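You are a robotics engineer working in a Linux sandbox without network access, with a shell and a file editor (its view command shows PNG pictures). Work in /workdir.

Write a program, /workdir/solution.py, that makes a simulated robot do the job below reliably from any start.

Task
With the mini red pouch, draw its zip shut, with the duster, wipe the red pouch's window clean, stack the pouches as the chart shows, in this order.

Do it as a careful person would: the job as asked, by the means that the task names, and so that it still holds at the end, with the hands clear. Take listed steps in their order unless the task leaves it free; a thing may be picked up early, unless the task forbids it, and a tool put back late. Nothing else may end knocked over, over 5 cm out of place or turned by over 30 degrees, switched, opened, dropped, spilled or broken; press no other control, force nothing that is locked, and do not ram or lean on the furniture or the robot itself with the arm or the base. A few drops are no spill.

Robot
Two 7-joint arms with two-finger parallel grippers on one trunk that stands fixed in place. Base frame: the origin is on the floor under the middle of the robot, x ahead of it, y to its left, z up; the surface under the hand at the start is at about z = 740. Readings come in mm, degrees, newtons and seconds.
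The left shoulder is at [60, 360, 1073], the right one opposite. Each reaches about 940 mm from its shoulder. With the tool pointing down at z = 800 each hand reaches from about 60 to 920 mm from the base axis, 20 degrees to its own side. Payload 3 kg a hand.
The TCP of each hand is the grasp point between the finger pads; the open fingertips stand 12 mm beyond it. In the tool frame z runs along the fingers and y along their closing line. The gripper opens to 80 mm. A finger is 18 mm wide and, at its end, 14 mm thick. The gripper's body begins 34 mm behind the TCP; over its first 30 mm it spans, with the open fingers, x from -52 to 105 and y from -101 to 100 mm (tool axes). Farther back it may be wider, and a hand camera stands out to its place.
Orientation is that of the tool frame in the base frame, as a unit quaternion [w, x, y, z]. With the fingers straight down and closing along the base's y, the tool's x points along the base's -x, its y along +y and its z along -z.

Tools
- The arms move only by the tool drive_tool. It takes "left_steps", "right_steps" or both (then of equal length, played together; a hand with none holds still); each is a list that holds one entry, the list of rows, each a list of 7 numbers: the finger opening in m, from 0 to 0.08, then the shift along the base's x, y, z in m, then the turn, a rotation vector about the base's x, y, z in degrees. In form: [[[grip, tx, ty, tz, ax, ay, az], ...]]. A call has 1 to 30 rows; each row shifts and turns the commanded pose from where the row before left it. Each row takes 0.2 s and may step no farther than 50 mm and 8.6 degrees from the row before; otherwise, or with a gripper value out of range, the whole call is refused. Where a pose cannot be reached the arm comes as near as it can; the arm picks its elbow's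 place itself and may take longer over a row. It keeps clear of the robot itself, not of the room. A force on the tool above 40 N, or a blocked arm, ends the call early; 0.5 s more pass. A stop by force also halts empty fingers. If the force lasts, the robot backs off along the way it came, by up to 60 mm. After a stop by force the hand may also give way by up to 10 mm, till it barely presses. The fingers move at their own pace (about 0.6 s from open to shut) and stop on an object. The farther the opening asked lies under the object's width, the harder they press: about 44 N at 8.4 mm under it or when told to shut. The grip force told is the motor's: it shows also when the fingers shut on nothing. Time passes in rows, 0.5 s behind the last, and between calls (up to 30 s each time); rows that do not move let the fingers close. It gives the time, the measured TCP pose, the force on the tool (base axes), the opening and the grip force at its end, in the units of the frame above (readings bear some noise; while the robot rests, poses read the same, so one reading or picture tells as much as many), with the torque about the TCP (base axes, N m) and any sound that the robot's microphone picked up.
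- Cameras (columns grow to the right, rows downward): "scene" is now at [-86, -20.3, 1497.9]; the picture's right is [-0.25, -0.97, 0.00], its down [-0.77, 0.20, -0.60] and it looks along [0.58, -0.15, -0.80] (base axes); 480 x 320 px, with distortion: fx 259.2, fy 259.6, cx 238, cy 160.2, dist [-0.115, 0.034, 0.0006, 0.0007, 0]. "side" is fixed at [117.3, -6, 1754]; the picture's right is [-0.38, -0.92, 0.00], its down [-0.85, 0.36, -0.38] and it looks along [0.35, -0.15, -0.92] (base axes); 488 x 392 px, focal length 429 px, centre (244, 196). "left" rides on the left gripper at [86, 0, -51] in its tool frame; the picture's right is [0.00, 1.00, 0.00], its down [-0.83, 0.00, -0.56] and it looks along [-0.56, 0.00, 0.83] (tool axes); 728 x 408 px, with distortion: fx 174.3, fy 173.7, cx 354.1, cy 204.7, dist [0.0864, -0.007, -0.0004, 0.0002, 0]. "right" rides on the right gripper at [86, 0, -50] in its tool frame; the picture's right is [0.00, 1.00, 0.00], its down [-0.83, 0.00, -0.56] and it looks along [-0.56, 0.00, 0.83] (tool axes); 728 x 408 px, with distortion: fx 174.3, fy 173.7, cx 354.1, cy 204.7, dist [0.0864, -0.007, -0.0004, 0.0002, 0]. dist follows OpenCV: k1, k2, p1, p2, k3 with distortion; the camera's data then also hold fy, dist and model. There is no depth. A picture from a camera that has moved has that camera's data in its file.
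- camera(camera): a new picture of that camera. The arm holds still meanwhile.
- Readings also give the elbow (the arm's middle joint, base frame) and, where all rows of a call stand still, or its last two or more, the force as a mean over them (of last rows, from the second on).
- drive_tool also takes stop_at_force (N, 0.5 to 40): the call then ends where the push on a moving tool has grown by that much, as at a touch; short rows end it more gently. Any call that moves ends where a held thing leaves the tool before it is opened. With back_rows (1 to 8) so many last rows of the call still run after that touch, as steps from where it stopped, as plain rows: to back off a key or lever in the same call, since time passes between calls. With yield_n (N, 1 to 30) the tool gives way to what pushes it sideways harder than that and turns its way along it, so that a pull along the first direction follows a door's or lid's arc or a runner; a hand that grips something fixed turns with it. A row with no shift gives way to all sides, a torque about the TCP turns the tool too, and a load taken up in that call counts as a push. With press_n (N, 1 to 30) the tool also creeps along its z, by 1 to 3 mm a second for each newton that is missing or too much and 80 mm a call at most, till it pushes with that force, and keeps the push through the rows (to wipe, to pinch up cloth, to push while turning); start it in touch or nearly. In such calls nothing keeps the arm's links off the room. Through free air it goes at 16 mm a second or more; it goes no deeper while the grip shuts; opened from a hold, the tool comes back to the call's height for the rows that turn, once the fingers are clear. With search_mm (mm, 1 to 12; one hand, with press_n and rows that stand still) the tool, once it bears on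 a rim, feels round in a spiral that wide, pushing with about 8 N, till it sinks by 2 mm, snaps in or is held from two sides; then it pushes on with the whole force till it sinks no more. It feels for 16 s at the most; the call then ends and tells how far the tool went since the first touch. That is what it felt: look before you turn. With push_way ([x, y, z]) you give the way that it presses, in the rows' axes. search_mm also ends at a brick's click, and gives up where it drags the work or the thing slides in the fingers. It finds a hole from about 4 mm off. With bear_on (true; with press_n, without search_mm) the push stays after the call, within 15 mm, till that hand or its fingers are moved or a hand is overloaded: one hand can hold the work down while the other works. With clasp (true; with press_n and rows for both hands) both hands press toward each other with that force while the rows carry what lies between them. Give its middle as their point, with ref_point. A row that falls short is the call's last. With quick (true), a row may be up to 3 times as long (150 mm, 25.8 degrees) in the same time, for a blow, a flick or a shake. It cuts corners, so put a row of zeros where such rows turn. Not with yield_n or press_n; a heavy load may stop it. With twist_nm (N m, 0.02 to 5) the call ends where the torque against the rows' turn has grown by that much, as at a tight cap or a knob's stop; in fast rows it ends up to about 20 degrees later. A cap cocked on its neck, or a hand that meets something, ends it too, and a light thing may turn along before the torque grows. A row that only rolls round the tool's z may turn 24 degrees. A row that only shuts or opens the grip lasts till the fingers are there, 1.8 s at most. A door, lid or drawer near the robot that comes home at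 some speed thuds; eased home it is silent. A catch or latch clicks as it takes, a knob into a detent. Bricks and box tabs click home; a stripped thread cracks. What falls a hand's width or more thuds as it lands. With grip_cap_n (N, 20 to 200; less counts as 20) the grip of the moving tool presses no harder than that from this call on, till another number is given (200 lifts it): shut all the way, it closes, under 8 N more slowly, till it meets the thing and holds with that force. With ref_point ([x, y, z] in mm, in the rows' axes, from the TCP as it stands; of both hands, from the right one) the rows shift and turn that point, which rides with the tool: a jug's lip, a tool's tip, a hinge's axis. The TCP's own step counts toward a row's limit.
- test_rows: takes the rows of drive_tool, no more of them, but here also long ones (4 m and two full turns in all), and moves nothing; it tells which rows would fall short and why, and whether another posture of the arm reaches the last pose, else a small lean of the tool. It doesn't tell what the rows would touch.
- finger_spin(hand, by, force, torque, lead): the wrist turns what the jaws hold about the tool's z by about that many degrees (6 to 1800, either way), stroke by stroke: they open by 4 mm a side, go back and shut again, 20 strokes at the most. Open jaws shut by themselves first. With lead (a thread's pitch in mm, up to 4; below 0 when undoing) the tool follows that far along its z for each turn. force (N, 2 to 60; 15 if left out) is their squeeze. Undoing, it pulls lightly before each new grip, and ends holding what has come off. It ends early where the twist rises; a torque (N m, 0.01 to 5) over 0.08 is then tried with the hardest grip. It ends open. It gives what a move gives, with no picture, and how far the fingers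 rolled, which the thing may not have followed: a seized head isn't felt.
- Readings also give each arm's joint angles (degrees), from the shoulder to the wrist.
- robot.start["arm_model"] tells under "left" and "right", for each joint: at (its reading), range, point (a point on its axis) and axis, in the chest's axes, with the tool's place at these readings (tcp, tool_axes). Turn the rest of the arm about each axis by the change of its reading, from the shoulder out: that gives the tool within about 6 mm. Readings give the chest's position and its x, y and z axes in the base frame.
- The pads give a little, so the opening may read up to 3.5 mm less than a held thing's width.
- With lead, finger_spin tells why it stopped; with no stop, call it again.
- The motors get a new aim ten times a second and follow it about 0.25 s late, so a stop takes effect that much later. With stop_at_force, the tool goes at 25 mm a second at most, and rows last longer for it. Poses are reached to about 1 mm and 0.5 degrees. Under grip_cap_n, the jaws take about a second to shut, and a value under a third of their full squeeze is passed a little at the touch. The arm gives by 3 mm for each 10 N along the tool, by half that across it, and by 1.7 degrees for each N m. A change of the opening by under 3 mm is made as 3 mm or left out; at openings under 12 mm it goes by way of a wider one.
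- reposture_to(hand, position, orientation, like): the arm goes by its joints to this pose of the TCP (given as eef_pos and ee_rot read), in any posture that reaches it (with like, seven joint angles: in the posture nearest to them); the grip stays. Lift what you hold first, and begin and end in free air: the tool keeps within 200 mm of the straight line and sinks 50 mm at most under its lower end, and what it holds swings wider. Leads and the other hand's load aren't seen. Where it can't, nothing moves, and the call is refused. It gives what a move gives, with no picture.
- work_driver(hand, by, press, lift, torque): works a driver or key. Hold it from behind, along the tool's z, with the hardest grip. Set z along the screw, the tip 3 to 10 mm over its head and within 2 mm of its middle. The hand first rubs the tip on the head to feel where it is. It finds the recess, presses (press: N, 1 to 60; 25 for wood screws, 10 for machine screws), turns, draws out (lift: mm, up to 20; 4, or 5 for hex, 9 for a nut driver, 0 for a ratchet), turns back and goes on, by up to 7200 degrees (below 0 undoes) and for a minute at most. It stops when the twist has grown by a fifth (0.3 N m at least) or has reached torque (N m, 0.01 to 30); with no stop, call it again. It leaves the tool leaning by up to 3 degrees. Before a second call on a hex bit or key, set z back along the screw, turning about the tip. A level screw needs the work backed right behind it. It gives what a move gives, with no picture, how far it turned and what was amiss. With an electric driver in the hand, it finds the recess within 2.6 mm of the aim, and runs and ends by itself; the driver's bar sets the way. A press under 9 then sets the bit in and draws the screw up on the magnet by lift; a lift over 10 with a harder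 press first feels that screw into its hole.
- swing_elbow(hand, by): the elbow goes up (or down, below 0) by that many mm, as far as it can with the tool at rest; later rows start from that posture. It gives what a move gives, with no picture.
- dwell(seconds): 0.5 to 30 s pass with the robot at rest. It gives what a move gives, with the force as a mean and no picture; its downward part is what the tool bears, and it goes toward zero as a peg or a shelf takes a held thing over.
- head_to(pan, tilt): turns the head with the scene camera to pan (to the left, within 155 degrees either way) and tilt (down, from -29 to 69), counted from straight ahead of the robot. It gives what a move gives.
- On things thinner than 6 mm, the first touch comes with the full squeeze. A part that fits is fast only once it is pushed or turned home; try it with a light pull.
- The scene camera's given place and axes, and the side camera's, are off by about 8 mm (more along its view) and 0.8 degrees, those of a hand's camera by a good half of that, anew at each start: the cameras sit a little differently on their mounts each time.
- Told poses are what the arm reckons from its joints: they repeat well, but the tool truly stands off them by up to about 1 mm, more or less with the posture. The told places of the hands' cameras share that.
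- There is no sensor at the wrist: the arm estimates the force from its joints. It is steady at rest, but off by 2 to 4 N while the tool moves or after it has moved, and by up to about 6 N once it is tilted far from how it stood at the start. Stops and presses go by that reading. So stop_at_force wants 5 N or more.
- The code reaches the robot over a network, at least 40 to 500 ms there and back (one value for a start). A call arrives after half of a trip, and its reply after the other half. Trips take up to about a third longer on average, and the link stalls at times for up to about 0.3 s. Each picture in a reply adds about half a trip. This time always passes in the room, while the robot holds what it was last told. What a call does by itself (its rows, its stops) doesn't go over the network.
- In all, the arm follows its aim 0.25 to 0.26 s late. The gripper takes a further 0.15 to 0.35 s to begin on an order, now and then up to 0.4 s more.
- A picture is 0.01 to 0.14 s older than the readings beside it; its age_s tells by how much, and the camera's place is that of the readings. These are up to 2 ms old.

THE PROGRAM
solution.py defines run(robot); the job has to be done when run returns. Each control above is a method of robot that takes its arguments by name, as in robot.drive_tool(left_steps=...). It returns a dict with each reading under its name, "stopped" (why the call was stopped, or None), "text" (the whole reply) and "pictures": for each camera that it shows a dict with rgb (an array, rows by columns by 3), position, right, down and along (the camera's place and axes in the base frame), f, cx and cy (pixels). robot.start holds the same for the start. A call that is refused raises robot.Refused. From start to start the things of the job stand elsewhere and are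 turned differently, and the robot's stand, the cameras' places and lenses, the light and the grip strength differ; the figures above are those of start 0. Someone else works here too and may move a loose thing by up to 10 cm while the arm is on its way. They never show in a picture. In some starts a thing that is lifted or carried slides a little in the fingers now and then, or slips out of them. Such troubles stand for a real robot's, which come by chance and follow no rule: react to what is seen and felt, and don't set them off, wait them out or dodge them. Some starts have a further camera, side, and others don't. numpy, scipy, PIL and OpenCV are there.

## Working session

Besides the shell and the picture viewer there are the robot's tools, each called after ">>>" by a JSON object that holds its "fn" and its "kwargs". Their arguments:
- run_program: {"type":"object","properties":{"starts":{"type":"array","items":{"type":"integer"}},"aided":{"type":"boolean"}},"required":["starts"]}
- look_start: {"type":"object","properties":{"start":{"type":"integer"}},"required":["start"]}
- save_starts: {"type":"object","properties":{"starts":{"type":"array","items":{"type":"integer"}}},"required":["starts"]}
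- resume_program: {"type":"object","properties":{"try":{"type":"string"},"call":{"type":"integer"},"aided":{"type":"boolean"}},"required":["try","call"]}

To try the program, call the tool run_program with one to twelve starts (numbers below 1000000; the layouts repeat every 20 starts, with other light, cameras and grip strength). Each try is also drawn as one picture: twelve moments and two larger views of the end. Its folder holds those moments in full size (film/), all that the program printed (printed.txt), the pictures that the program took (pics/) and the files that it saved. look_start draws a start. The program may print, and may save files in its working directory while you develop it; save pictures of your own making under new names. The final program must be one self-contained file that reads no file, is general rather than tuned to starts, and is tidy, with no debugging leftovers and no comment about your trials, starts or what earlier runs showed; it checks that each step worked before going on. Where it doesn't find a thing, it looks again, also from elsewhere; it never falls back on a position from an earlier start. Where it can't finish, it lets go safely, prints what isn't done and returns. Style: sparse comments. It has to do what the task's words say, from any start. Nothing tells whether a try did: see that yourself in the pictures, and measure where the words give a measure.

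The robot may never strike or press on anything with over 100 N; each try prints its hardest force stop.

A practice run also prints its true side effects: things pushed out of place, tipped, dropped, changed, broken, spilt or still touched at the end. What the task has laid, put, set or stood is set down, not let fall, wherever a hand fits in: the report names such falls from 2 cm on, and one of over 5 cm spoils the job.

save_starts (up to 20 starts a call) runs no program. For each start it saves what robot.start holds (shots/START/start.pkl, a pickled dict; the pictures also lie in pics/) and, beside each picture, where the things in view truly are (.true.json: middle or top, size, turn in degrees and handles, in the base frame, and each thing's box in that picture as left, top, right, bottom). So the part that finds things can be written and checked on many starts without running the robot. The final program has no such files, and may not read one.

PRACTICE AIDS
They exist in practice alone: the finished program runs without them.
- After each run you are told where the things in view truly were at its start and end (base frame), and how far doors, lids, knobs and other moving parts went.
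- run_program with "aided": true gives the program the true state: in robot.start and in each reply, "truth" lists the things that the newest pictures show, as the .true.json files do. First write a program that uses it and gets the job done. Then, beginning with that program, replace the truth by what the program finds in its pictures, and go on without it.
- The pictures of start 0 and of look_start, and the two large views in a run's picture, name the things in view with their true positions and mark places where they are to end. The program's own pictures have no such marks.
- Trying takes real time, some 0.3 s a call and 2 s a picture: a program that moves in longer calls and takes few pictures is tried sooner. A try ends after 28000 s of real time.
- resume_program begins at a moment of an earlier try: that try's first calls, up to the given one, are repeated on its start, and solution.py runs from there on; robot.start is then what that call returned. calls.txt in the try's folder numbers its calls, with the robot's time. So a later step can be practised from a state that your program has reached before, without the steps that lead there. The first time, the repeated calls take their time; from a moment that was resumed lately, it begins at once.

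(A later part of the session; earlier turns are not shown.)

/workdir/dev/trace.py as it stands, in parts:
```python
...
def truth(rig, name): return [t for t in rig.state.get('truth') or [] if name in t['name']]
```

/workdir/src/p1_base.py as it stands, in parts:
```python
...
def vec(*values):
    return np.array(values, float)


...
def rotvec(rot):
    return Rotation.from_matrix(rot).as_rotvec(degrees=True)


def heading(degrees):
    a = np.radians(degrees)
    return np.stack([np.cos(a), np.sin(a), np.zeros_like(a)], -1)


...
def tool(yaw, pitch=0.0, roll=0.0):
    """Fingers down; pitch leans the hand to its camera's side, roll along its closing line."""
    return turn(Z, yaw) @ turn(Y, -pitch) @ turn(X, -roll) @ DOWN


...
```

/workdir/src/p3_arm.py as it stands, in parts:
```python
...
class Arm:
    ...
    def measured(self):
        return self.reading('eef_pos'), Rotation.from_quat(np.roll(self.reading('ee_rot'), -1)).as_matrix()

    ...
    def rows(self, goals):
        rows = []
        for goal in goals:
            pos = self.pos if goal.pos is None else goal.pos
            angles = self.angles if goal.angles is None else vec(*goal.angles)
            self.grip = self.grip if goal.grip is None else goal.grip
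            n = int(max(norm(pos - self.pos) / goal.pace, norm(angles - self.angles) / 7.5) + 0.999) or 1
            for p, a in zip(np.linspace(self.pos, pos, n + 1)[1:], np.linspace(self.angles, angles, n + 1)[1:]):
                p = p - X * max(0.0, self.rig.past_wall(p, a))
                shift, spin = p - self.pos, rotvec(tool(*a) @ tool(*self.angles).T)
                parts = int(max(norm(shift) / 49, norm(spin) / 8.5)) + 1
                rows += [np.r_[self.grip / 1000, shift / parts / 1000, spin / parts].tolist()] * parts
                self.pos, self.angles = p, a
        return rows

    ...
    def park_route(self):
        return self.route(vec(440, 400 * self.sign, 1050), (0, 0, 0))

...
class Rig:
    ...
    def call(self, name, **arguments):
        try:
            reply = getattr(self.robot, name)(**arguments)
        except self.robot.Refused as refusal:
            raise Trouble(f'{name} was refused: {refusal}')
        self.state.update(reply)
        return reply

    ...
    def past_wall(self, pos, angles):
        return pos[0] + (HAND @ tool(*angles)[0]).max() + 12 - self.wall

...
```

```bash
cd /workdir; cat dev/mont.py; ls runs/013_start1 | head -50; ls shots/0 shots/0/pics; cat shots/0/pics/*scene.true.json | head -120
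```

```text
import sys, cv2, numpy as np, pickle
# usage: mont.py out cols scale files... ; file may be path[:x0,y0,x1,y1][:r]
out, cols, sc = sys.argv[1], int(sys.argv[2]), float(sys.argv[3])
I=[]
for f in sys.argv[4:]:
    a=f.split(':')
    im = pickle.load(open(a[0],'rb'))['rgb'][...,::-1].copy() if a[0].endswith('.pkl') else cv2.imread(a[0])
    for o in a[1:]:
        if o=='r': im=im[::-1,::-1].copy()
        else:
            x0,y0,x1,y1=map(int,o.split(',')); im=im[y0:y1,x0:x1]
    im=cv2.resize(im,None,fx=sc,fy=sc,interpolation=cv2.INTER_CUBIC if sc>1 else cv2.INTER_AREA)
    cv2.putText(im,'/'.join(a[0].split('/')[-3:]).replace('runs/','').replace('pics/','')[:-4],(3,12),0,0.45,(0,255,255),1)
    I.append(im)
H=max(i.shape[0] for i in I);W=max(i.shape[1] for i in I)
I=[cv2.copyMakeBorder(i,0,H-i.shape[0],0,W-i.shape[1],0) for i in I]
while len(I)%cols: I.append(I[0]*0)
cv2.imwrite(out,np.vstack([np.hstack(I[i:i+cols]) for i in range(0,len(I),cols)]))
002_head.pkl
004_chart0.pkl
005_over.pkl
007_chart1.pkl
009_blue2l.pkl
014_red.pkl
016_pull0.pkl
018_pull1.pkl
024_duster.pkl
034_plate0.pkl
036_card0a.pkl
038_card0b.pkl
043_held0.pkl
053_plate1.pkl
055_card1a.pkl
057_card1b.pkl
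062_held1.pkl
072_plate2.pkl
074_card2a.pkl
076_card2b.pkl
081_held2.pkl
091_plate3.pkl
093_blue3.pkl
096_blue1.pkl
calls.txt
film
film.png
pics
printed.txt
solution.py
shots/0:
pics
start.pkl

shots/0/pics:
000_left.json
000_left.png
000_left.true.json
000_right.json
000_right.png
000_right.true.json
000_scene.json
000_scene.png
000_scene.true.json
000_side.json
000_side.png
000_side.true.json
{"time_s": 0.0, "things": [{"name": "mini red pouch", "centre": [367.0, -142.0, 768.0], "corners": [[305.0, -208.0, 767.0], [415.0, -210.0, 761.0], [415.0, -70.0, 761.0], [325.0, -69.0, 771.0]], "top_z": 786.0, "box": [212, 162, 262, 200]}, {"name": "duster", "centre": [370.0, -370.0, 751.0], "corners": [[321.0, -318.0, 750.0], [320.0, -422.0, 750.0], [419.0, -422.0, 750.0], [420.0, -317.0, 750.0]], "top_z": 758.0, "own_corners": [[419.0, -422.0, 750.0], [420.0, -317.0, 750.0], [321.0, -318.0, 750.0], [320.0, -422.0, 750.0]], "lies_open": 1.0, "box": [279, 156, 318, 185]}, {"name": "packing card", "centre": [525.0, -394.0, 804.0], "size": [160.0, 110.0, 2.0], "yaw": 0.0, "tilt": 89, "foot_top_z": [749.0, 859.0], "box": [281, 104, 302, 153]}, {"name": "packing card", "centre": [525.0, -430.0, 804.0], "size": [160.0, 110.0, 2.0], "yaw": 0.0, "tilt": 89, "foot_top_z": [749.0, 859.0], "box": [291, 103, 312, 151]}, {"name": "packing card", "centre": [525.0, -466.0, 804.0], "size": [160.0, 110.0, 2.0], "yaw": 0.0, "tilt": 89, "foot_top_z": [749.0, 859.0], "box": [300, 101, 320, 150]}, {"name": "packing card", "centre": [525.0, -502.0, 804.0], "size": [160.0, 110.0, 2.0], "yaw": 0.0, "tilt": 89, "foot_top_z": [749.0, 859.0], "box": [308, 100, 330, 148]}, {"name": "mini blue pouch", "centre": [380.0, 128.0, 761.0], "corners": [[335.0, 200.0, 757.0], [335.0, 60.0, 764.0], [434.0, 56.0, 750.0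], [426.0, 201.0, 757.0]], "top_z": 773.0, "box": [132, 177, 181, 215]}, {"name": "mini blue pouch", "centre": [545.0, 153.0, 761.0], "corners": [[499.0, 226.0, 757.0], [500.0, 85.0, 763.0], [598.0, 81.0, 750.0], [591.0, 226.0, 757.0]], "top_z": 773.0, "box": [124, 143, 170, 175]}, {"name": "mini blue pouch", "centre": [545.0, -34.0, 761.0], "corners": [[500.0, 38.0, 757.0], [500.0, -102.0, 757.0], [599.0, -106.0, 750.0], [590.0, 39.0, 764.0]], "top_z": 773.0, "box": [175, 134, 219, 166]}, {"name": "white stacking plate", "centre": [540.0, -245.0, 753.0], "size": [200.0, 145.0, 8.0], "yaw": -90.0, "tilt": 0, "foot_top_z": [749.0, 757.0], "box": [223, 124, 283, 161]}, {"name": "pouch batch board", "centre": [455.0, -140.0, 755.0], "size": [760.0, 330.0, 31.0], "yaw": -90.0, "tilt": 0, "foot_top_z": [740.0, 771.0], "box": [125, 122, 340, 230]}]}
```

View /workdir/start0/pics/000_side.png

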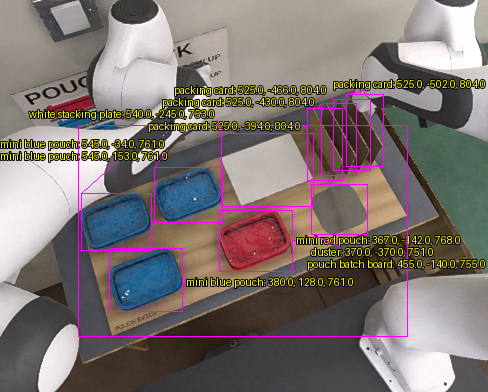

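```bash
cd /workdir; r=runs/013_start1; python dev/mont.py tmp/m1.png 2 1 $r/002_head.pkl $r/004_chart0.pkl $r/005_over.pkl $r/007_chart1.pkl $r/014_red.pkl $r/016_pull0.pkl $r/018_pull1.pkl $r/024_duster.pkl; python dev/mont.py tmp/m2.png 2 1 $r/034_plate0.pkl $r/036_card0a.pkl $r/038_card0b.pkl $r/043_held0.pkl $r/053_plate1.pkl $r/091_plate3.pkl $r/093_blue3.pkl $r/009_blue2l.pkl
```

```text
(no output)
```

View /workdir/tmp/m1.png

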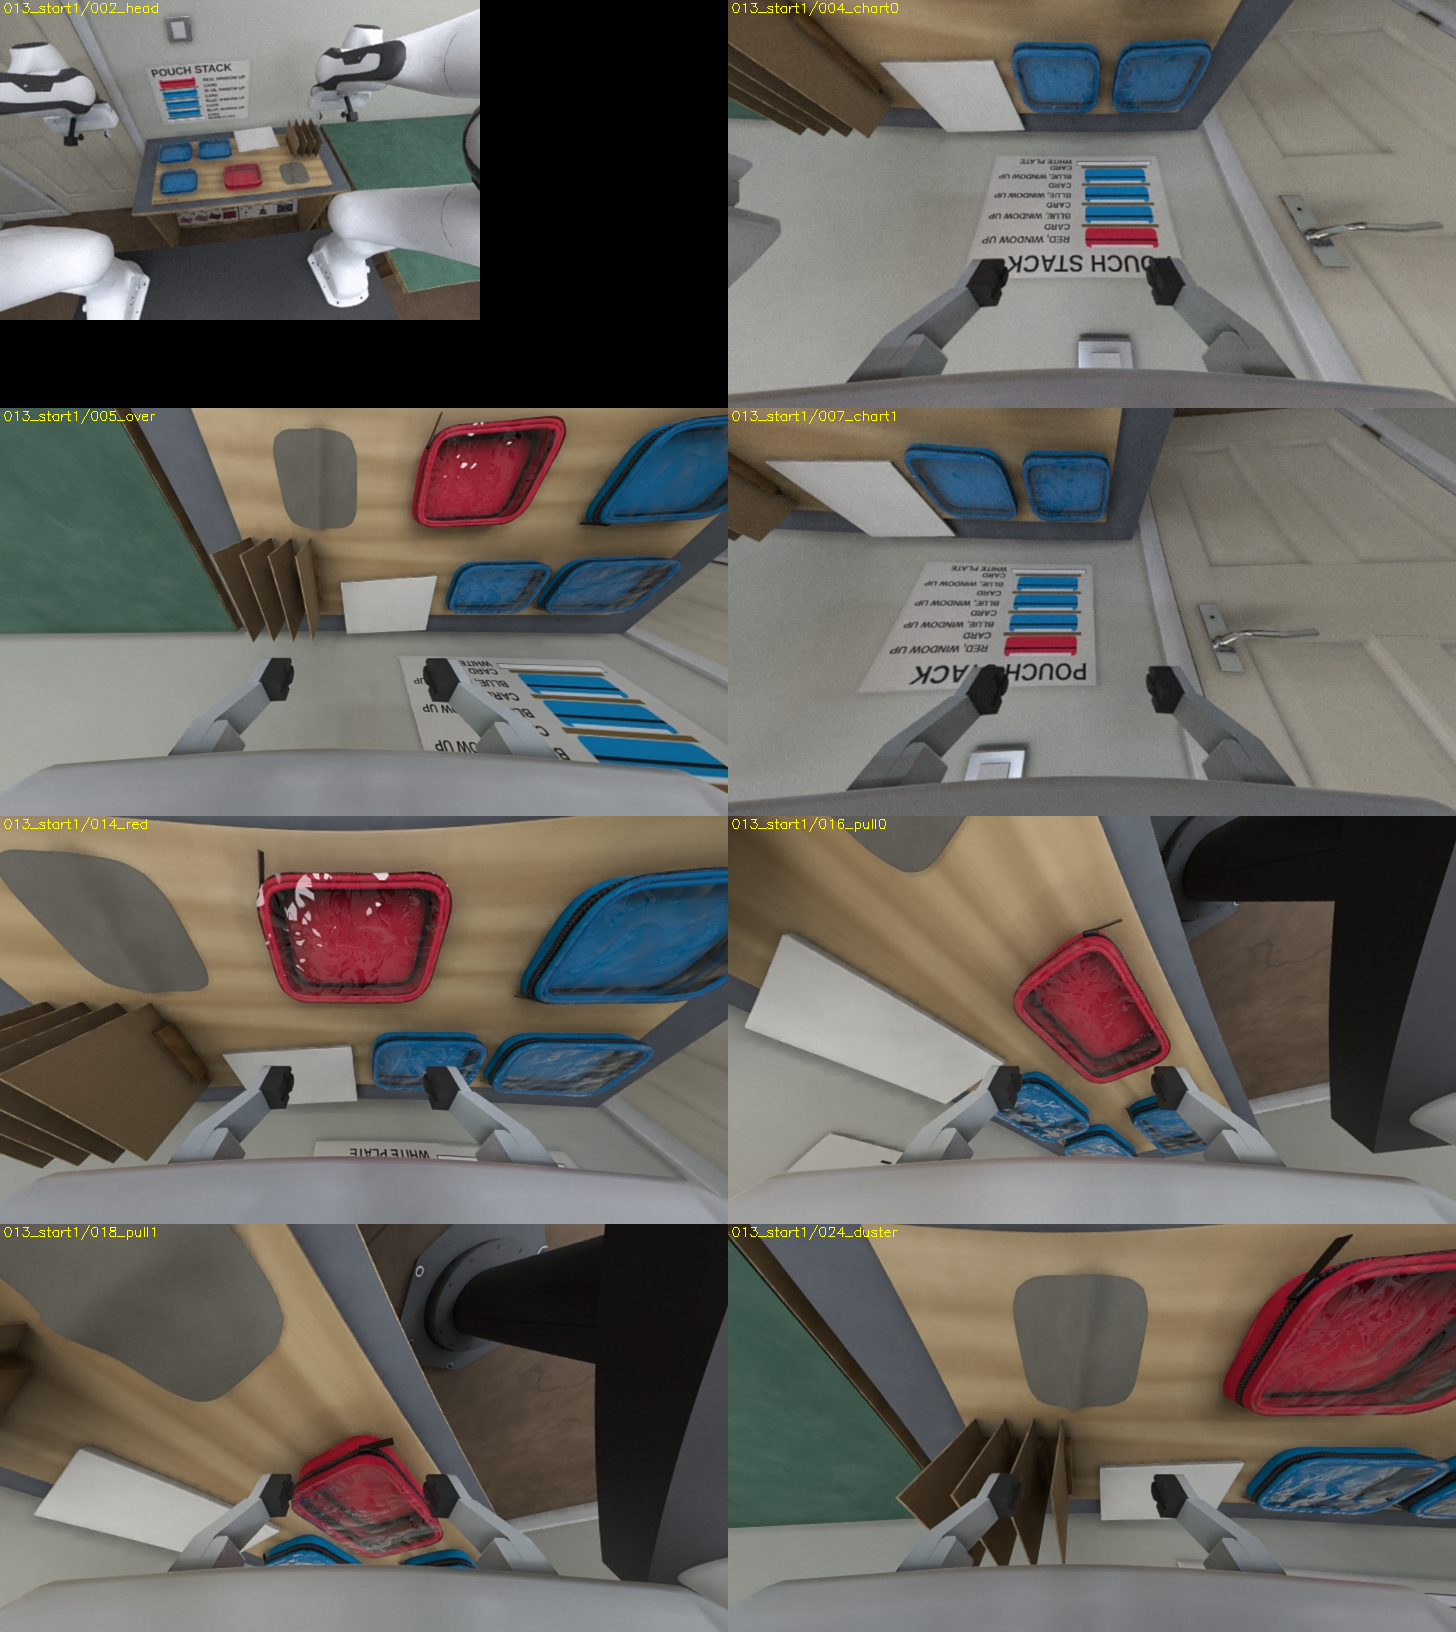

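View /workdir/tmp/m2.png

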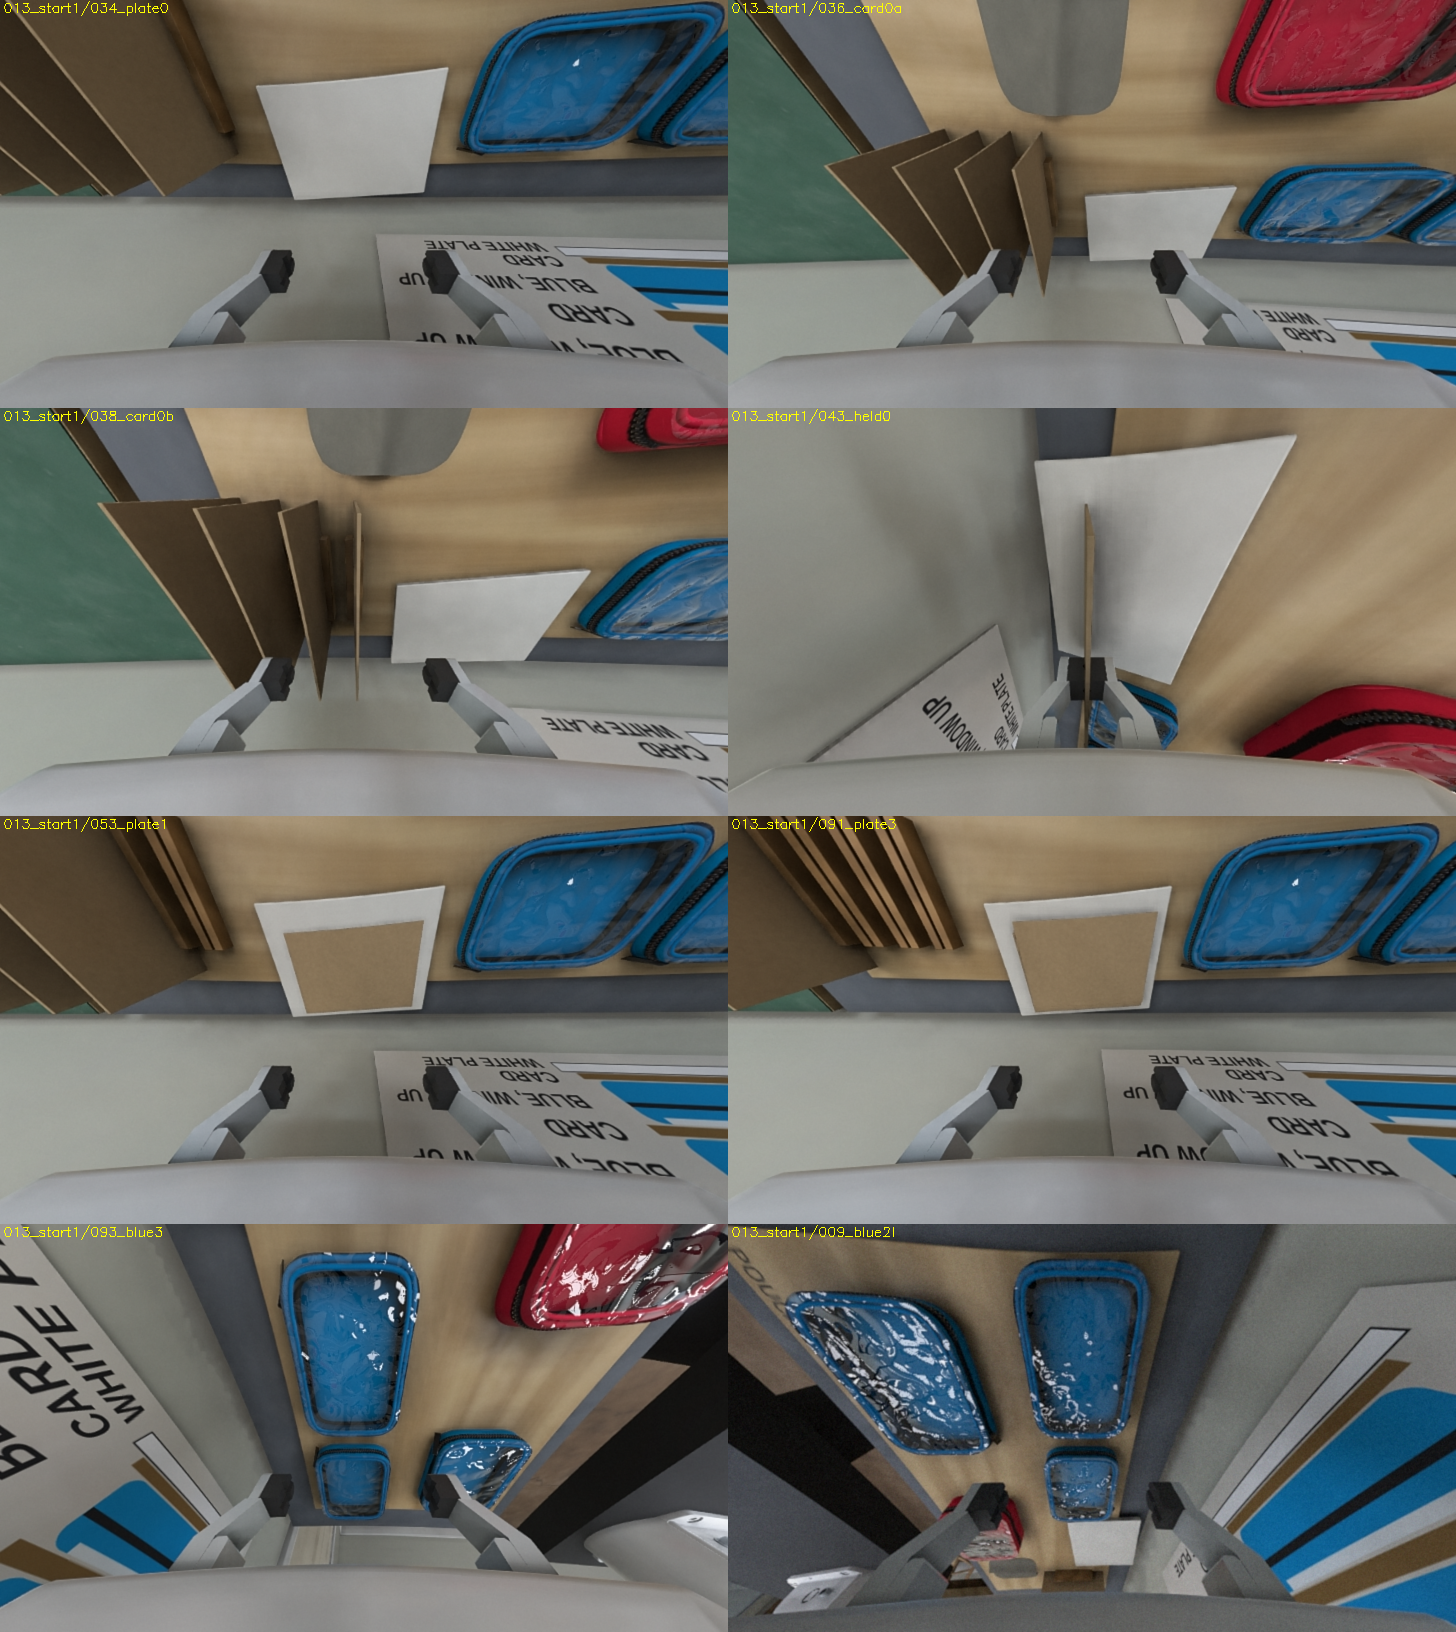

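```bash
cd /workdir; ls runs/009_start5 runs/011_start5 runs/012_start5 runs/006_start5 | tr '\n' ' '; python dev/mont.py tmp/m1.png 2 1 runs/009_start5/*d5_0.pkl runs/009_start5/*d6.pkl runs/009_start5/*d7.pkl runs/012_start5/*w4l.pkl runs/012_start5/*w2l_4.pkl runs/011_start5/*m4.pkl
```

```text
runs/006_start5: calls.txt d0.pkl d1.pkl d2.pkl d3.pkl d5_0.pkl d5_1.pkl d5_2.pkl d6l.pkl d6s.pkl film film.png pics printed.txt solution.py  runs/009_start5: calls.txt d4l.pkl d5_0.pkl d5_1.pkl d5_2.pkl d5_3.pkl d5_4.pkl d6.pkl d7.pkl film film.png pics printed.txt solution.py  runs/011_start5: calls.txt film film.png k0.pkl k0l.pkl k1l.pkl k2_0.pkl k2_1.pkl k2_2.pkl k3.pkl k3l.pkl k4.pkl m0.pkl m0l.pkl m1l.pkl m2_0.pkl m2_1.pkl m2_2.pkl m3.pkl m3l.pkl m4.pkl p0.pkl p1.pkl p2.pkl p2l.pkl p3_0.pkl p3_1.pkl p3_2.pkl p3_3.pkl p4.pkl pics printed.txt solution.py  runs/012_start5: calls.txt film film.png pics printed.txt solution.py w0l.pkl w1.pkl w1l.pkl w2_2.pkl w2_4.pkl w2l_2.pkl w2l_4.pkl w3l.pkl w4l.pkl w5.pkl w6.pkl 
```

View /workdir/tmp/m1.png

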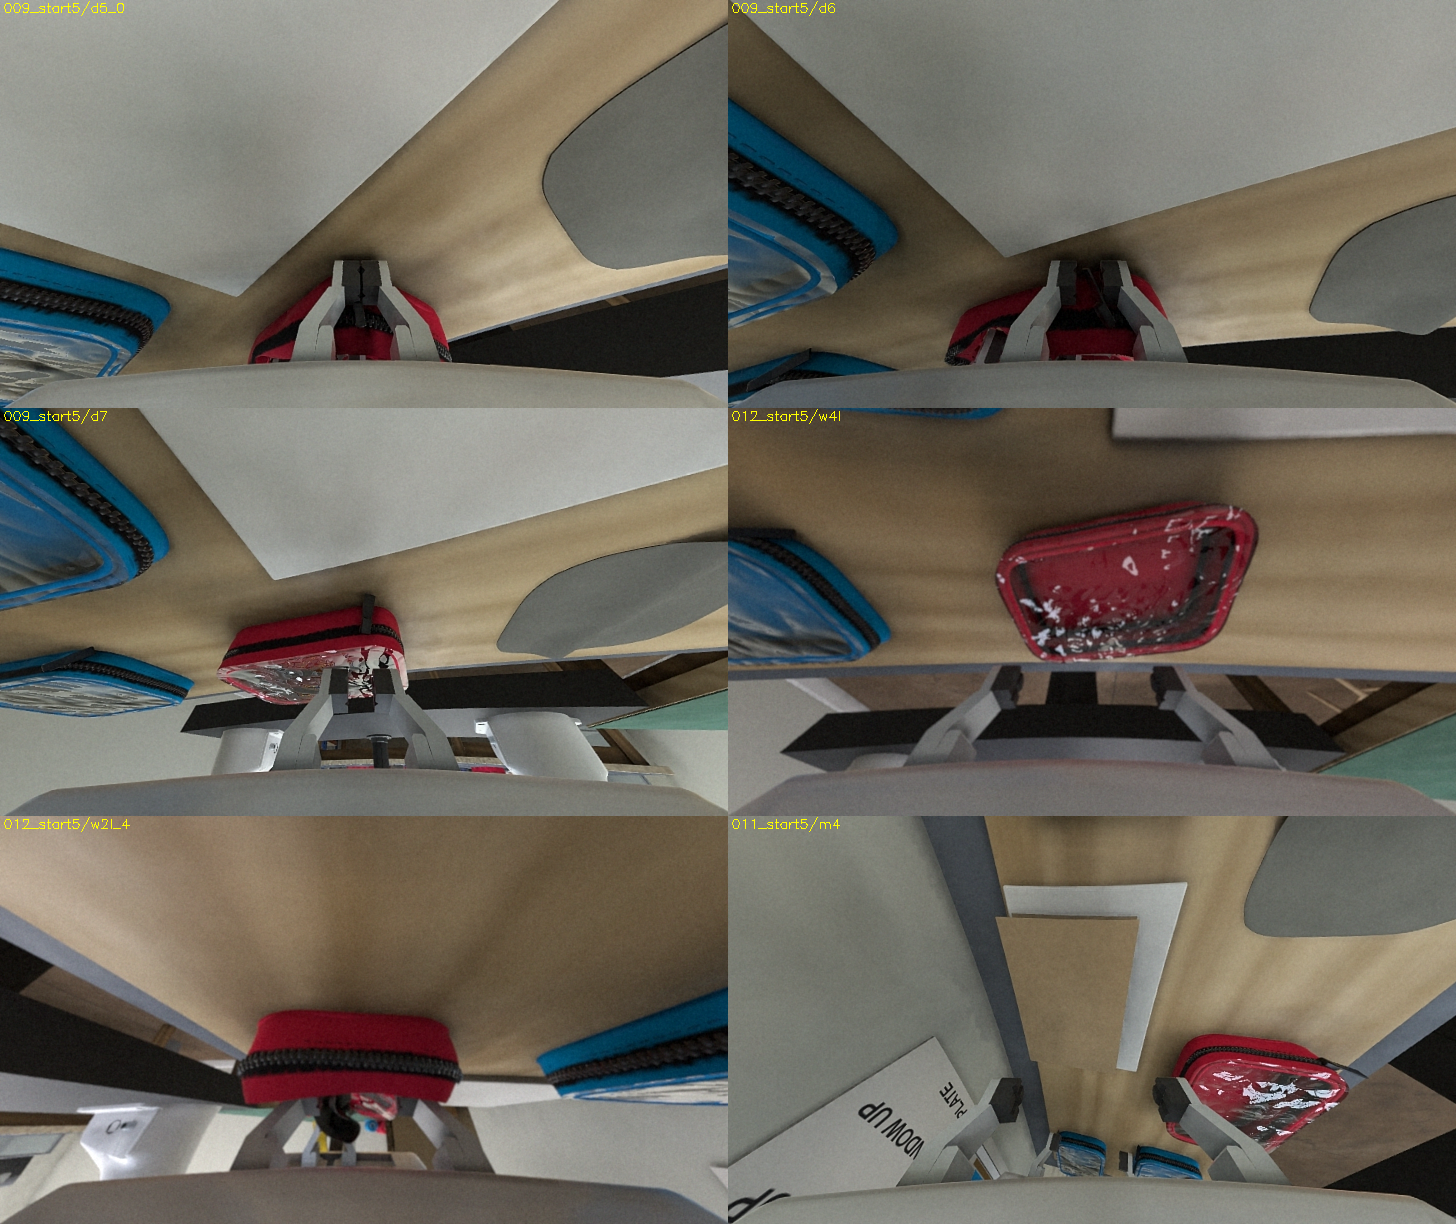

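```bash
cd /workdir; python - <<'E'
import re
s=open('src/p3_arm.py').read()
s=s.replace('''                p = p - X * max(0.0, self.rig.past_wall(p, a))
                shift, spin = p - self.pos, rotvec(tool(*a) @ tool(*self.angles).T)
''','''                p = p - X * max(0.0, self.rig.past_wall(p, a))
                shift, spin = p - self.pos, rotvec(tool(*a) @ tool(*self.angles).T)
''')
open('src/p3_arm.py','w').write(s)
E
cat > dev/e12.py <<'E'
def swing(self, pos, angles):
    rot = tool(*angles)
    wrist = pos - rot[:, 2] * 320 - self.shoulder
    bearing = np.degrees(np.arctan2(wrist[1], wrist[0]))
    like = [-self.sign * bearing, 20, 0, 125, 0, 35, -self.sign * (bearing - angles[0])]
    quat = np.roll(Rotation.from_matrix(rot).as_quat(), 1)
    old = self.pos, self.angles
    self.pos, self.angles = pos, vec(*angles)
    try: return self.rig.call('reposture_to', hand=self.side, position=pos.tolist(), orientation=quat.tolist(), like=[float(v) for v in like])
    except Trouble as e: print('  REF', e); self.pos, self.angles = old
def run(robot):
    rig = Rig(robot); L, R = rig.left, rig.right
    B = vec(*truth(rig, 'board')[0]['centre'][:2], 0); rig.wall = B[0] + 235
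    red = B + (-85, 0, 0); du = B + (-85, -230, 0); P = B + (85, -105, 0)
    def safe(f, *a, **k):
        try: f(*a, **k)
        except Trouble as e: print('   TROUBLE', e, rig.state['text'][:400])
    safe(rig.drive, {L: L.park_route(), R: R.park_route()})
    o = swing(L, red + (60, 150, 1130), (0, 30, 0)); print(o['text'][:300])
    swing(L, red + (60, 320, 1130), (0, 30, 0))
    swing(L, vec(480, 600, 1000), (0, 0, 0))
    swing(R, red + (46, 0, 905), (0, 0, 0))
    swing(R, red + (20, 135, 905), (0, 0, 0))
    safe(R.move, red + (20, 135, 790), grip=0)
    for i in range(2):
        safe(R.move, red + (20, 135, 735), pace=[2, 1.5][i], stop_at_force=6); print(rig.state['text'][:200])
        safe(R.move, rest=2)
        safe(R.move, R.pos + Z * 10)
    safe(R.move, R.pos + Z * 130)
    piv = red + (-34, -76, 773)
    swing(R, piv + Z * 127, (55, -8, 0)); safe(R.move, piv - 13 * heading(55.) + Z * 40)
    safe(R.move, piv - 13 * heading(90.) + Z * 40, (90, -8, 0))
    safe(R.move, piv - 13 * heading(90.) + Z * 127)
    swing(R, du + Z * 900, (0, -12, 0)); safe(R.move, du + Z * 790); safe(R.move, du + Z * 900)
    swing(R, B + (70, -253, 910), (0, 0, 0))
    swing(R, P + Z * 980, (90, 0, 21))
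    swing(R, B + (-120, 270, 900), (90, 0, 0))
    swing(R, vec(440, -400, 1050), (0, 0, 0))
    swing(L, red + (-5, 33, 900), (-50, 17, 0)); safe(L.move, red + (-5, 33, 815)); safe(L.move, red + (-5, 33, 900))
    swing(L, red + (-5, 33, 900), (-50, 5, 0)); safe(L.move, red + (-5, 33, 815)); safe(L.move, red + (-5, 33, 900))
    swing(L, red + (0, 55, 900), (-90, 20, 0)); safe(L.move, red + (0, 55, 815)); safe(L.move, red + (0, 55, 900))
    p0 = L.measured()
    robot.drive_tool(left_steps=[[[0.08, 0.00004, 0.00014, 0.00054, 0.04, 0.14, 0.004]] * 30]); o = rig.call('dwell', seconds=0.5)
    p1 = L.measured(); print('round', p1[0] - p0[0], rotvec(p1[1] @ p0[1].T))
E
cat src/p1_base.py src/p3_arm.py dev/trace.py dev/e12.py > solution.py
```

```text
(no output)
```

>>> {"fn": "run_program", "kwargs": {"starts": [0,4,11], "aided": true}}

```text
start 0: the program ran to its end; ended at 65 s after 36 calls; force stops 0; side effects: none; picture: runs/014_start0/film.png
truly, at the start (base frame, mm): mini red pouch middle [367.0, -142.0, 768.0]; duster middle [370.0, -370.0, 751.0], its own corners [[419.0, -422.0, 750.0], [420.0, -317.0, 750.0], [321.0, -318.0, 750.0], [320.0, -422.0, 750.0]], 100% lying open; packing card middle [525.0, -394.0, 804.0], turned 0.0 degrees; packing card middle [525.0, -430.0, 804.0], turned 0.0 degrees; packing card middle [525.0, -466.0, 804.0], turned 0.0 degrees; packing card middle [525.0, -502.0, 804.0], turned 0.0 degrees; mini blue pouch middle [380.0, 128.0, 761.0]; mini blue pouch middle [545.0, 153.0, 761.0]; mini blue pouch middle [545.0, -34.0, 761.0]; white stacking plate middle [540.0, -245.0, 753.0], turned -90.0 degrees; pouch batch board middle [455.0, -140.0, 755.0], turned -90.0 degrees
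truly, at the end (base frame, mm): mini red pouch middle [367.0, -142.0, 768.0]; duster middle [370.0, -370.0, 751.0], its own corners [[419.0, -422.0, 750.0], [420.0, -317.0, 750.0], [321.0, -318.0, 750.0], [320.0, -422.0, 750.0]], 100% lying open; packing card middle [525.0, -395.0, 804.0], turned 0.0 degrees; packing card middle [525.0, -431.0, 804.0], turned 0.0 degrees; packing card middle [525.0, -467.0, 804.0], turned 0.0 degrees; packing card middle [525.0, -503.0, 804.0], turned 0.0 degrees; mini blue pouch middle [380.0, 128.0, 761.0]; mini blue pouch middle [545.0, 153.0, 761.0]; mini blue pouch middle [545.0, -34.0, 761.0]; white stacking plate middle [540.0, -245.0, 753.0], turned -90.0 degrees; pouch batch board middle [455.0, -140.0, 755.0], turned -90.0 degrees
truly, parts that move: door turns from 0 (shut) to 100 (open) degrees: 0 at the start, 0 to 0 on the way, 0 at the end
 r [ 328.3 -227.1  812.8] a=[55 -8  0] e=0.6 F=[-0.3 -0.7  2.2] o=0.0 g=29.5 q=[ 40   0 -14 168 -12  19 -18]
[17] t=30.7 r=42 safe r [ 336.3 -229.6  813.1] a=[90 -8  0] e=0.7 F=[0.  1.3 0.6] o=0.0 g=29.3 q=[ 37   0 -14 169 -27  16 -41]
[18] t=31.7 r=44 safe r [ 336.4 -229.2  900.2] a=[90 -8  0] e=0.6 F=[ 0.1 -0.2 -0.6] o=0.0 g=29.2 q=[ 38 -22 -14 170 -20  37 -47]
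[19] t=34.2 r=47 swing r [ 370.1 -369.8  899.7] a=[  0 -12   0] e=0.4 F=[ 0.   0.7 -0.9] o=0.0 g=30.3 q=[-21 -17  21 164   8  45  -8]
[20] t=35.4 r=50 safe r [ 369.6 -370.1  789.7] a=[  0 -12   0] e=0.8 F=[-0.5 -0.4 -0.5] o=0.0 g=30.1 q=[-24   8  20 163 -10  22   6]
[21] t=36.6 r=52 safe r [ 369.8 -369.7  899.1] a=[  0 -12   0] e=1.0 F=[ 0.5  1.3 -0.3] o=0.0 g=29.7 q=[-22 -17  22 164   9  45  -8]
[22] t=38.1 r=54 swing r [ 525.6 -392.8  909.9] a=[0 0 0] e=0.6 F=[-1.1 -0.5 -0.1] o=0.0 g=30.0 q=[ -8   2   4 144   0  35  -4]
[23] t=40.2 r=56 swing r [ 540.1 -244.4  980.5] a=[90  0 21] e=0.8 F=[ 1.3 -1.2  1.9] o=0.0 g=30.1 q=[ 13  -8   0 150 -16  18 -63]
[24] t=42.3 r=60 swing r [334.7 130.1 899.9] a=[90  0  0] e=0.4 F=[-0.4 -1.   2.1] o=0.0 g=30.0 q=[ 61  16   0 125   0  39 -29]
[25] t=45.1 r=64 swing r [ 440.  -400.1 1050.2] a=[0 0 0] e=0.5 F=[-0.2  0.3  1.3] o=0.0 g=29.7 q=[ -7 -28   1 150   0  58  -6]
[26] t=47.8 r=68 swing l [ 364.7 -107.3  899.6] a=[-50  17   0] e=0.6 F=[0.3 0.2 1.1] o=80.0 g=0.1 q=[ 40  13  15 137 -20  14  23]
[27] t=48.8 r=71 safe l [ 364.4 -107.7  815.5] a=[-50  17   0] e=1.0 F=[ 0.4 -0.2 -0.8] o=80.0 g=0.0 q=[ 49  26   3 134 -32   4  33]
[28] t=49.9 r=72 safe l [ 364.6 -107.3  899.9] a=[-50  17   0] e=0.5 F=[ 0.4  0.8 -0.6] o=80.0 g=0.1 q=[ 38  13  17 136 -20  14  22]
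[29] t=51.4 r=74 swing l [ 365.3 -106.7  899.6] a=[-50   5   0] e=0.6 F=[ 0.  -0.6  0.1] o=80.0 g=0.1 q=[ 62  14  -5 129   2  32   6]
[30] t=52.3 r=76 safe l [ 365.6 -107.6  815.9] a=[-50   5   0] e=1.2 F=[-0.1 -1.5  1.6] o=80.0 g=0.1 q=[ 61  26  -4 128   3  21   5]
[31] t=53.3 r=77 safe l [ 365.  -106.7  899.6] a=[-50   5   0] e=0.5 F=[ 1.3 -0.4 -1.1] o=80.0 g=0.1 q=[ 61  14  -4 129   1  32   6]
[32] t=55.7 r=81 swing l [370.3 -85.2 900.6] a=[-90  20   0] e=0.7 F=[ 0.1 -0.6  0.6] o=80.0 g=0.1 q=[ 32  12  23 139  27  16 -60]
[33] t=56.7 r=83 safe l [369.8 -84.9 815.6] a=[-90  20   0] e=0.6 F=[0.6 0.6 1.4] o=80.0 g=0.0 q=[ 32  26  24 137  27   4 -64]
[34] t=57.7 r=85 safe l [369.9 -85.2 899.5] a=[-90  20   0] e=0.5 F=[-0.4 -0.8 -1.3] o=80.0 g=0.0 q=[ 32  12  24 139  26  16 -60]
round [ 0.3  2.9 15.5] [1. 4. 0.]

start 4: the program ran to its end; ended at 72 s after 36 calls; force stops 0; side effects: none; picture: runs/014_start4/film.png
truly, at the start (base frame, mm): mini red pouch middle [567.0, -92.0, 768.0]; duster middle [570.0, -320.0, 751.0], its own corners [[619.0, -372.0, 750.0], [620.0, -268.0, 750.0], [521.0, -268.0, 750.0], [520.0, -372.0, 750.0]], 100% lying open; packing card middle [725.0, -344.0, 804.0], turned 0.0 degrees; packing card middle [725.0, -380.0, 804.0], turned 0.0 degrees; packing card middle [725.0, -416.0, 804.0], turned 0.0 degrees; packing card middle [725.0, -452.0, 804.0], turned 0.0 degrees; mini blue pouch middle [580.0, 178.0, 761.0]; mini blue pouch middle [745.0, 203.0, 761.0]; mini blue pouch middle [745.0, 16.0, 761.0]; white stacking plate middle [740.0, -195.0, 753.0], turned -90.0 degrees; pouch batch board middle [655.0, -90.0, 755.0], turned -90.0 degrees
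truly, at the end (base frame, mm): mini red pouch middle [567.0, -92.0, 768.0]; duster middle [570.0, -320.0, 751.0], its own corners [[619.0, -372.0, 750.0], [620.0, -268.0, 750.0], [521.0, -268.0, 750.0], [520.0, -372.0, 750.0]], 100% lying open; packing card middle [725.0, -345.0, 804.0], turned 0.0 degrees; packing card middle [725.0, -381.0, 804.0], turned 0.0 degrees; packing card middle [725.0, -417.0, 804.0], turned 0.0 degrees; packing card middle [725.0, -453.0, 804.0], turned 0.0 degrees; mini blue pouch middle [580.0, 178.0, 761.0]; mini blue pouch middle [745.0, 203.0, 761.0]; mini blue pouch middle [745.0, 16.0, 761.0]; white stacking plate middle [740.0, -195.0, 753.0], turned -90.0 degrees; pouch batch board middle [655.0, -90.0, 755.0], turned -90.0 degrees
r=41 safe r [ 528.7 -176.4  814.2] a=[55 -8  0] e=1.2 F=[0.5 0.6 0.8] o=0.0 g=33.0 q=[ 30  22  -7 131  -3  34 -30]
[17] t=33.7 r=44 safe r [ 535.8 -178.7  813.2] a=[90 -8  0] e=1.1 F=[-1.   0.8  1.3] o=0.0 g=33.3 q=[ 28  22  -6 133 -11  29 -58]
[18] t=34.8 r=46 safe r [ 536.1 -179.   899.5] a=[90 -8  0] e=0.5 F=[-1.   0.6 -1.4] o=0.0 g=33.0 q=[ 27  10  -5 133 -10  40 -60]
[19] t=37.2 r=49 swing r [ 569.7 -320.4  900.1] a=[  0 -12   0] e=0.5 F=[ 0.6  0.6 -0.3] o=0.0 g=33.9 q=[  4  14   1 126   1  53   4]
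[20] t=38.6 r=51 safe r [ 570.  -319.8  789.9] a=[  0 -12   0] e=0.4 F=[-0.9 -0.1 -0.2] o=0.0 g=33.0 q=[  4  28   1 125   1  39   3]
[21] t=39.9 r=53 safe r [ 569.6 -320.   900.1] a=[  0 -12   0] e=0.4 F=[ 0.3  0.7 -0.9] o=0.0 g=33.5 q=[  4  14   1 126   1  52   4]
[22] t=41.5 r=55 swing r [ 725.2 -342.9  910.1] a=[0 0 0] e=0.9 F=[-0.6  1.6  1.7] o=0.0 g=33.0 q=[  2  31   0 100   1  50   1]
[23] t=44.1 r=59 swing r [ 740.1 -194.5  980.4] a=[90  0 21] e=0.6 F=[-0.4  1.   1.8] o=0.0 g=33.5 q=[ 22  23  -8 107  -4  29 -72]
[24] t=46.5 r=63 swing r [536.6 178.2 900.1] a=[90  0  0] e=2.4 F=[-1.   0.8  0.5] o=0.0 g=33.4 q=[ 47  41   2  84  -2  56 -41]
[25] t=50.1 r=68 swing r [ 439.9 -400.4 1050.1] a=[0 0 0] e=0.4 F=[-1.1  1.7  0.8] o=0.0 g=32.9 q=[ -6 -28   0 150   0  58  -6]
[26] t=53.8 r=74 swing l [564.9 -57.1 900. ] a=[-50  17   0] e=0.1 F=[ 2.9 -0.1 -1.7] o=80.0 g=0.1 q=[ 44  25  -4 116  12  22 -20]
[27] t=54.9 r=75 safe l [565.2 -56.8 815.7] a=[-50  17   0] e=0.8 F=[ 1.   0.6 -0.4] o=80.0 g=0.0 q=[ 41  36  -1 115  14  13 -23]
[28] t=56.1 r=77 safe l [564.3 -56.9 899.8] a=[-50  17   0] e=0.7 F=[ 2.   0.9 -0.3] o=80.0 g=0.1 q=[ 43  25  -3 117  12  22 -20]
[29] t=57.4 r=79 swing l [564.3 -57.3 900. ] a=[-50   5   0] e=0.8 F=[ 1.1 -1.9  0.9] o=80.0 g=0.0 q=[ 38  28   1 107   0  40 -11]
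[30] t=58.5 r=81 safe l [565.7 -57.1 815.9] a=[-50   5   0] e=1.1 F=[ 1.4 -0.4  1.7] o=80.0 g=0.0 q=[ 38  37   1 106   0  32 -11]
[31] t=59.6 r=83 safe l [564.6 -57.4 899.7] a=[-50   5   0] e=0.6 F=[1.7 0.7 0. ] o=80.0 g=0.1 q=[ 38  28   2 107   0  40 -10]
[32] t=61.9 r=86 swing l [570.2 -35.6 900.2] a=[-90  20   0] e=0.7 F=[ 1.7 -0.3 -0.6] o=80.0 g=0.0 q=[ 18  26  19 115  16  30 -70]
[33] t=62.9 r=89 safe l [569.7 -35.8 816. ] a=[-90  20   0] e=1.3 F=[ 0.8 -1.3  1.2] o=80.0 g=0.0 q=[ 18  37  19 113  16  21 -72]
[34] t=64.0 r=90 safe l [569.7 -35.1 899.5] a=[-90  20   0] e=0.6 F=[ 1.7  0.1 -1.9] o=80.0 g=0.1 q=[ 17  26  20 115  16  30 -69]
round [ 0.2  3.1 15.1] [ 1.2  4.3 -0.1]

start 11: the program ran to its end; ended at 67 s after 36 calls; force stops 0; side effects: none; picture: runs/014_start11/film.png
truly, at the start (base frame, mm): mini red pouch middle [517.0, -192.0, 768.0]; duster middle [520.0, -420.0, 751.0], its own corners [[569.0, -472.0, 750.0], [570.0, -367.0, 750.0], [471.0, -368.0, 750.0], [470.0, -472.0, 750.0]], 100% lying open; packing card middle [675.0, -443.0, 804.0], turned 0.0 degrees; packing card middle [675.0, -479.0, 804.0], turned 0.0 degrees; packing card middle [675.0, -515.0, 804.0], turned 0.0 degrees; packing card middle [675.0, -551.0, 804.0], turned 0.0 degrees; mini blue pouch middle [530.0, 78.0, 761.0]; mini blue pouch middle [695.0, 103.0, 761.0]; mini blue pouch middle [695.0, -84.0, 761.0]; white stacking plate middle [690.0, -295.0, 753.0], turned -90.0 degrees; pouch batch board middle [605.0, -190.0, 755.0], turned -90.0 degrees
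truly, at the end (base frame, mm): mini red pouch middle [517.0, -192.0, 768.0]; duster middle [520.0, -420.0, 751.0], its own corners [[569.0, -472.0, 750.0], [570.0, -367.0, 750.0], [471.0, -368.0, 750.0], [470.0, -472.0, 750.0]], 100% lying open; packing card middle [675.0, -445.0, 804.0], turned 0.0 degrees; packing card middle [675.0, -481.0, 804.0], turned 0.0 degrees; packing card middle [675.0, -517.0, 804.0], turned 0.0 degrees; packing card middle [675.0, -553.0, 804.0], turned 0.0 degrees; mini blue pouch middle [530.0, 78.0, 761.0]; mini blue pouch middle [695.0, 103.0, 761.0]; mini blue pouch middle [695.0, -84.0, 761.0]; white stacking plate middle [690.0, -295.0, 753.0], turned -90.0 degrees; pouch batch board middle [605.0, -190.0, 755.0], turned -90.0 degrees
truly, parts that move: door lever turns from 0 (shut) to 40 (open) degrees: -0 at the start, -0 to -0 on the way, -0 at the end; door turns from 0 (shut) to 100 (open) degrees: 0 at the start, 0 to 0 on the way, 0 at the end
 1.6  1.3 -0.1] o=0.0 g=19.5 q=[ 18  14  -6 147  -9  26 -34]
        T panel leaflet [724, -405, 533] -90.0 0  
[17] t=32.3 r=45 safe r [ 485.9 -279.1  813.4] a=[90 -8  0] e=0.4 F=[ 1.3  1.2 -0.9] o=0.0 g=19.1 q=[ 14  14  -4 148 -20  22 -60]
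[18] t=33.3 r=46 safe r [ 485.6 -279.5  899.8] a=[90 -8  0] e=0.8 F=[ 2.7  0.3 -0.2] o=0.0 g=19.4 q=[ 13  -1  -1 148 -14  35 -66]
[19] t=35.4 r=49 swing r [ 520.1 -419.9  899.9] a=[  0 -12   0] e=0.3 F=[ 1.5  0.3 -2. ] o=0.0 g=19.8 q=[  4   8 -11 135   0  49  -7]
[20] t=36.6 r=51 safe r [ 520.1 -420.   789.6] a=[  0 -12   0] e=0.5 F=[2.2 1.1 0.7] o=0.0 g=19.4 q=[ -2  23  -5 135   1  35  -8]
[21] t=37.8 r=53 safe r [ 519.6 -419.9  899.3] a=[  0 -12   0] e=0.8 F=[ 2.6  0.2 -0.4] o=0.0 g=19.9 q=[ -1   7  -6 136  -1  49  -6]
[22] t=39.2 r=55 swing r [ 674.9 -443.6  909.9] a=[0 0 0] e=0.7 F=[ 1.3  0.4 -0.2] o=0.0 g=19.8 q=[ -7  24   0 111   0  46  -8]
[23] t=41.6 r=58 swing r [ 690.  -295.   980.2] a=[90  0 21] e=0.3 F=[ 1.5  1.2 -0.1] o=0.0 g=19.6 q=[ -6  13  12 123 -11  23 -76]
[24] t=43.9 r=61 swing r [484.9  79.8 900.1] a=[90  0  0] e=0.5 F=[ 1.6 -0.2 -0.2] o=0.0 g=19.1 q=[ 44  23   2 114  -1  43 -43]
[25] t=46.3 r=66 swing r [ 439.6 -399.8 1050.2] a=[0 0 0] e=0.6 F=[ 1.  -0.3 -1. ] o=0.0 g=19.5 q=[ -7 -28   1 150   0  58  -6]
[26] t=49.2 r=70 swing l [ 515.  -157.1  899.4] a=[-50  17   0] e=0.8 F=[-0.3  3.1  0.4] o=80.1 g=0.1 q=[ 49  30   0 109   1  25  -2]
[27] t=50.3 r=72 safe l [ 515.3 -156.8  814.7] a=[-50  17   0] e=0.7 F=[-0.9  2.4  0. ] o=80.1 g=0.1 q=[ 48  40   0 107   1  16  -2]
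[28] t=51.5 r=73 safe l [ 515.  -156.4  900.3] a=[-50  17   0] e=0.7 F=[-1.5  3.1 -1.4] o=80.1 g=0.0 q=[ 48  30   1 109   0  24  -2]
[29] t=52.7 r=75 swing l [ 515.  -157.1  900.1] a=[-50   5   0] e=0.6 F=[-0.1  1.7 -0.6] o=80.1 g=0.2 q=[48 33  0 99  0 43 -1]
[30] t=53.7 r=77 safe l [ 515.2 -156.7  815.3] a=[-50   5   0] e=0.6 F=[0.9 1.8 0.4] o=80.1 g=0.0 q=[48 42  1 98 -1 35 -1]
[31] t=54.6 r=78 safe l [ 514.9 -156.8  899.3] a=[-50   5   0] e=0.7 F=[-1.1  0.8 -1.8] o=80.1 g=0.0 q=[48 33  1 99 -1 43 -1]
[32] t=56.8 r=82 swing l [ 520.5 -135.5  900.1] a=[-90  20   0] e=0.7 F=[-0.1  2.1 -0.6] o=80.1 g=0.1 q=[ 34  29  13 109  17  29 -60]
[33] t=57.9 r=84 safe l [ 519.4 -135.3  814.7] a=[-90  20   0] e=0.7 F=[-0.6  2.2 -0.7] o=80.1 g=0.1 q=[ 33  39  14 108  17  21 -62]
[34] t=59.0 r=85 safe l [ 520.1 -135.1  899.9] a=[-90  20   0] e=0.2 F=[ 0.5  1.6 -0.7] o=80.1 g=0.2 q=[ 34  29  12 109  17  29 -60]
round [-0.1  2.8 15. ] [ 1.1  3.9 -0. ]
```

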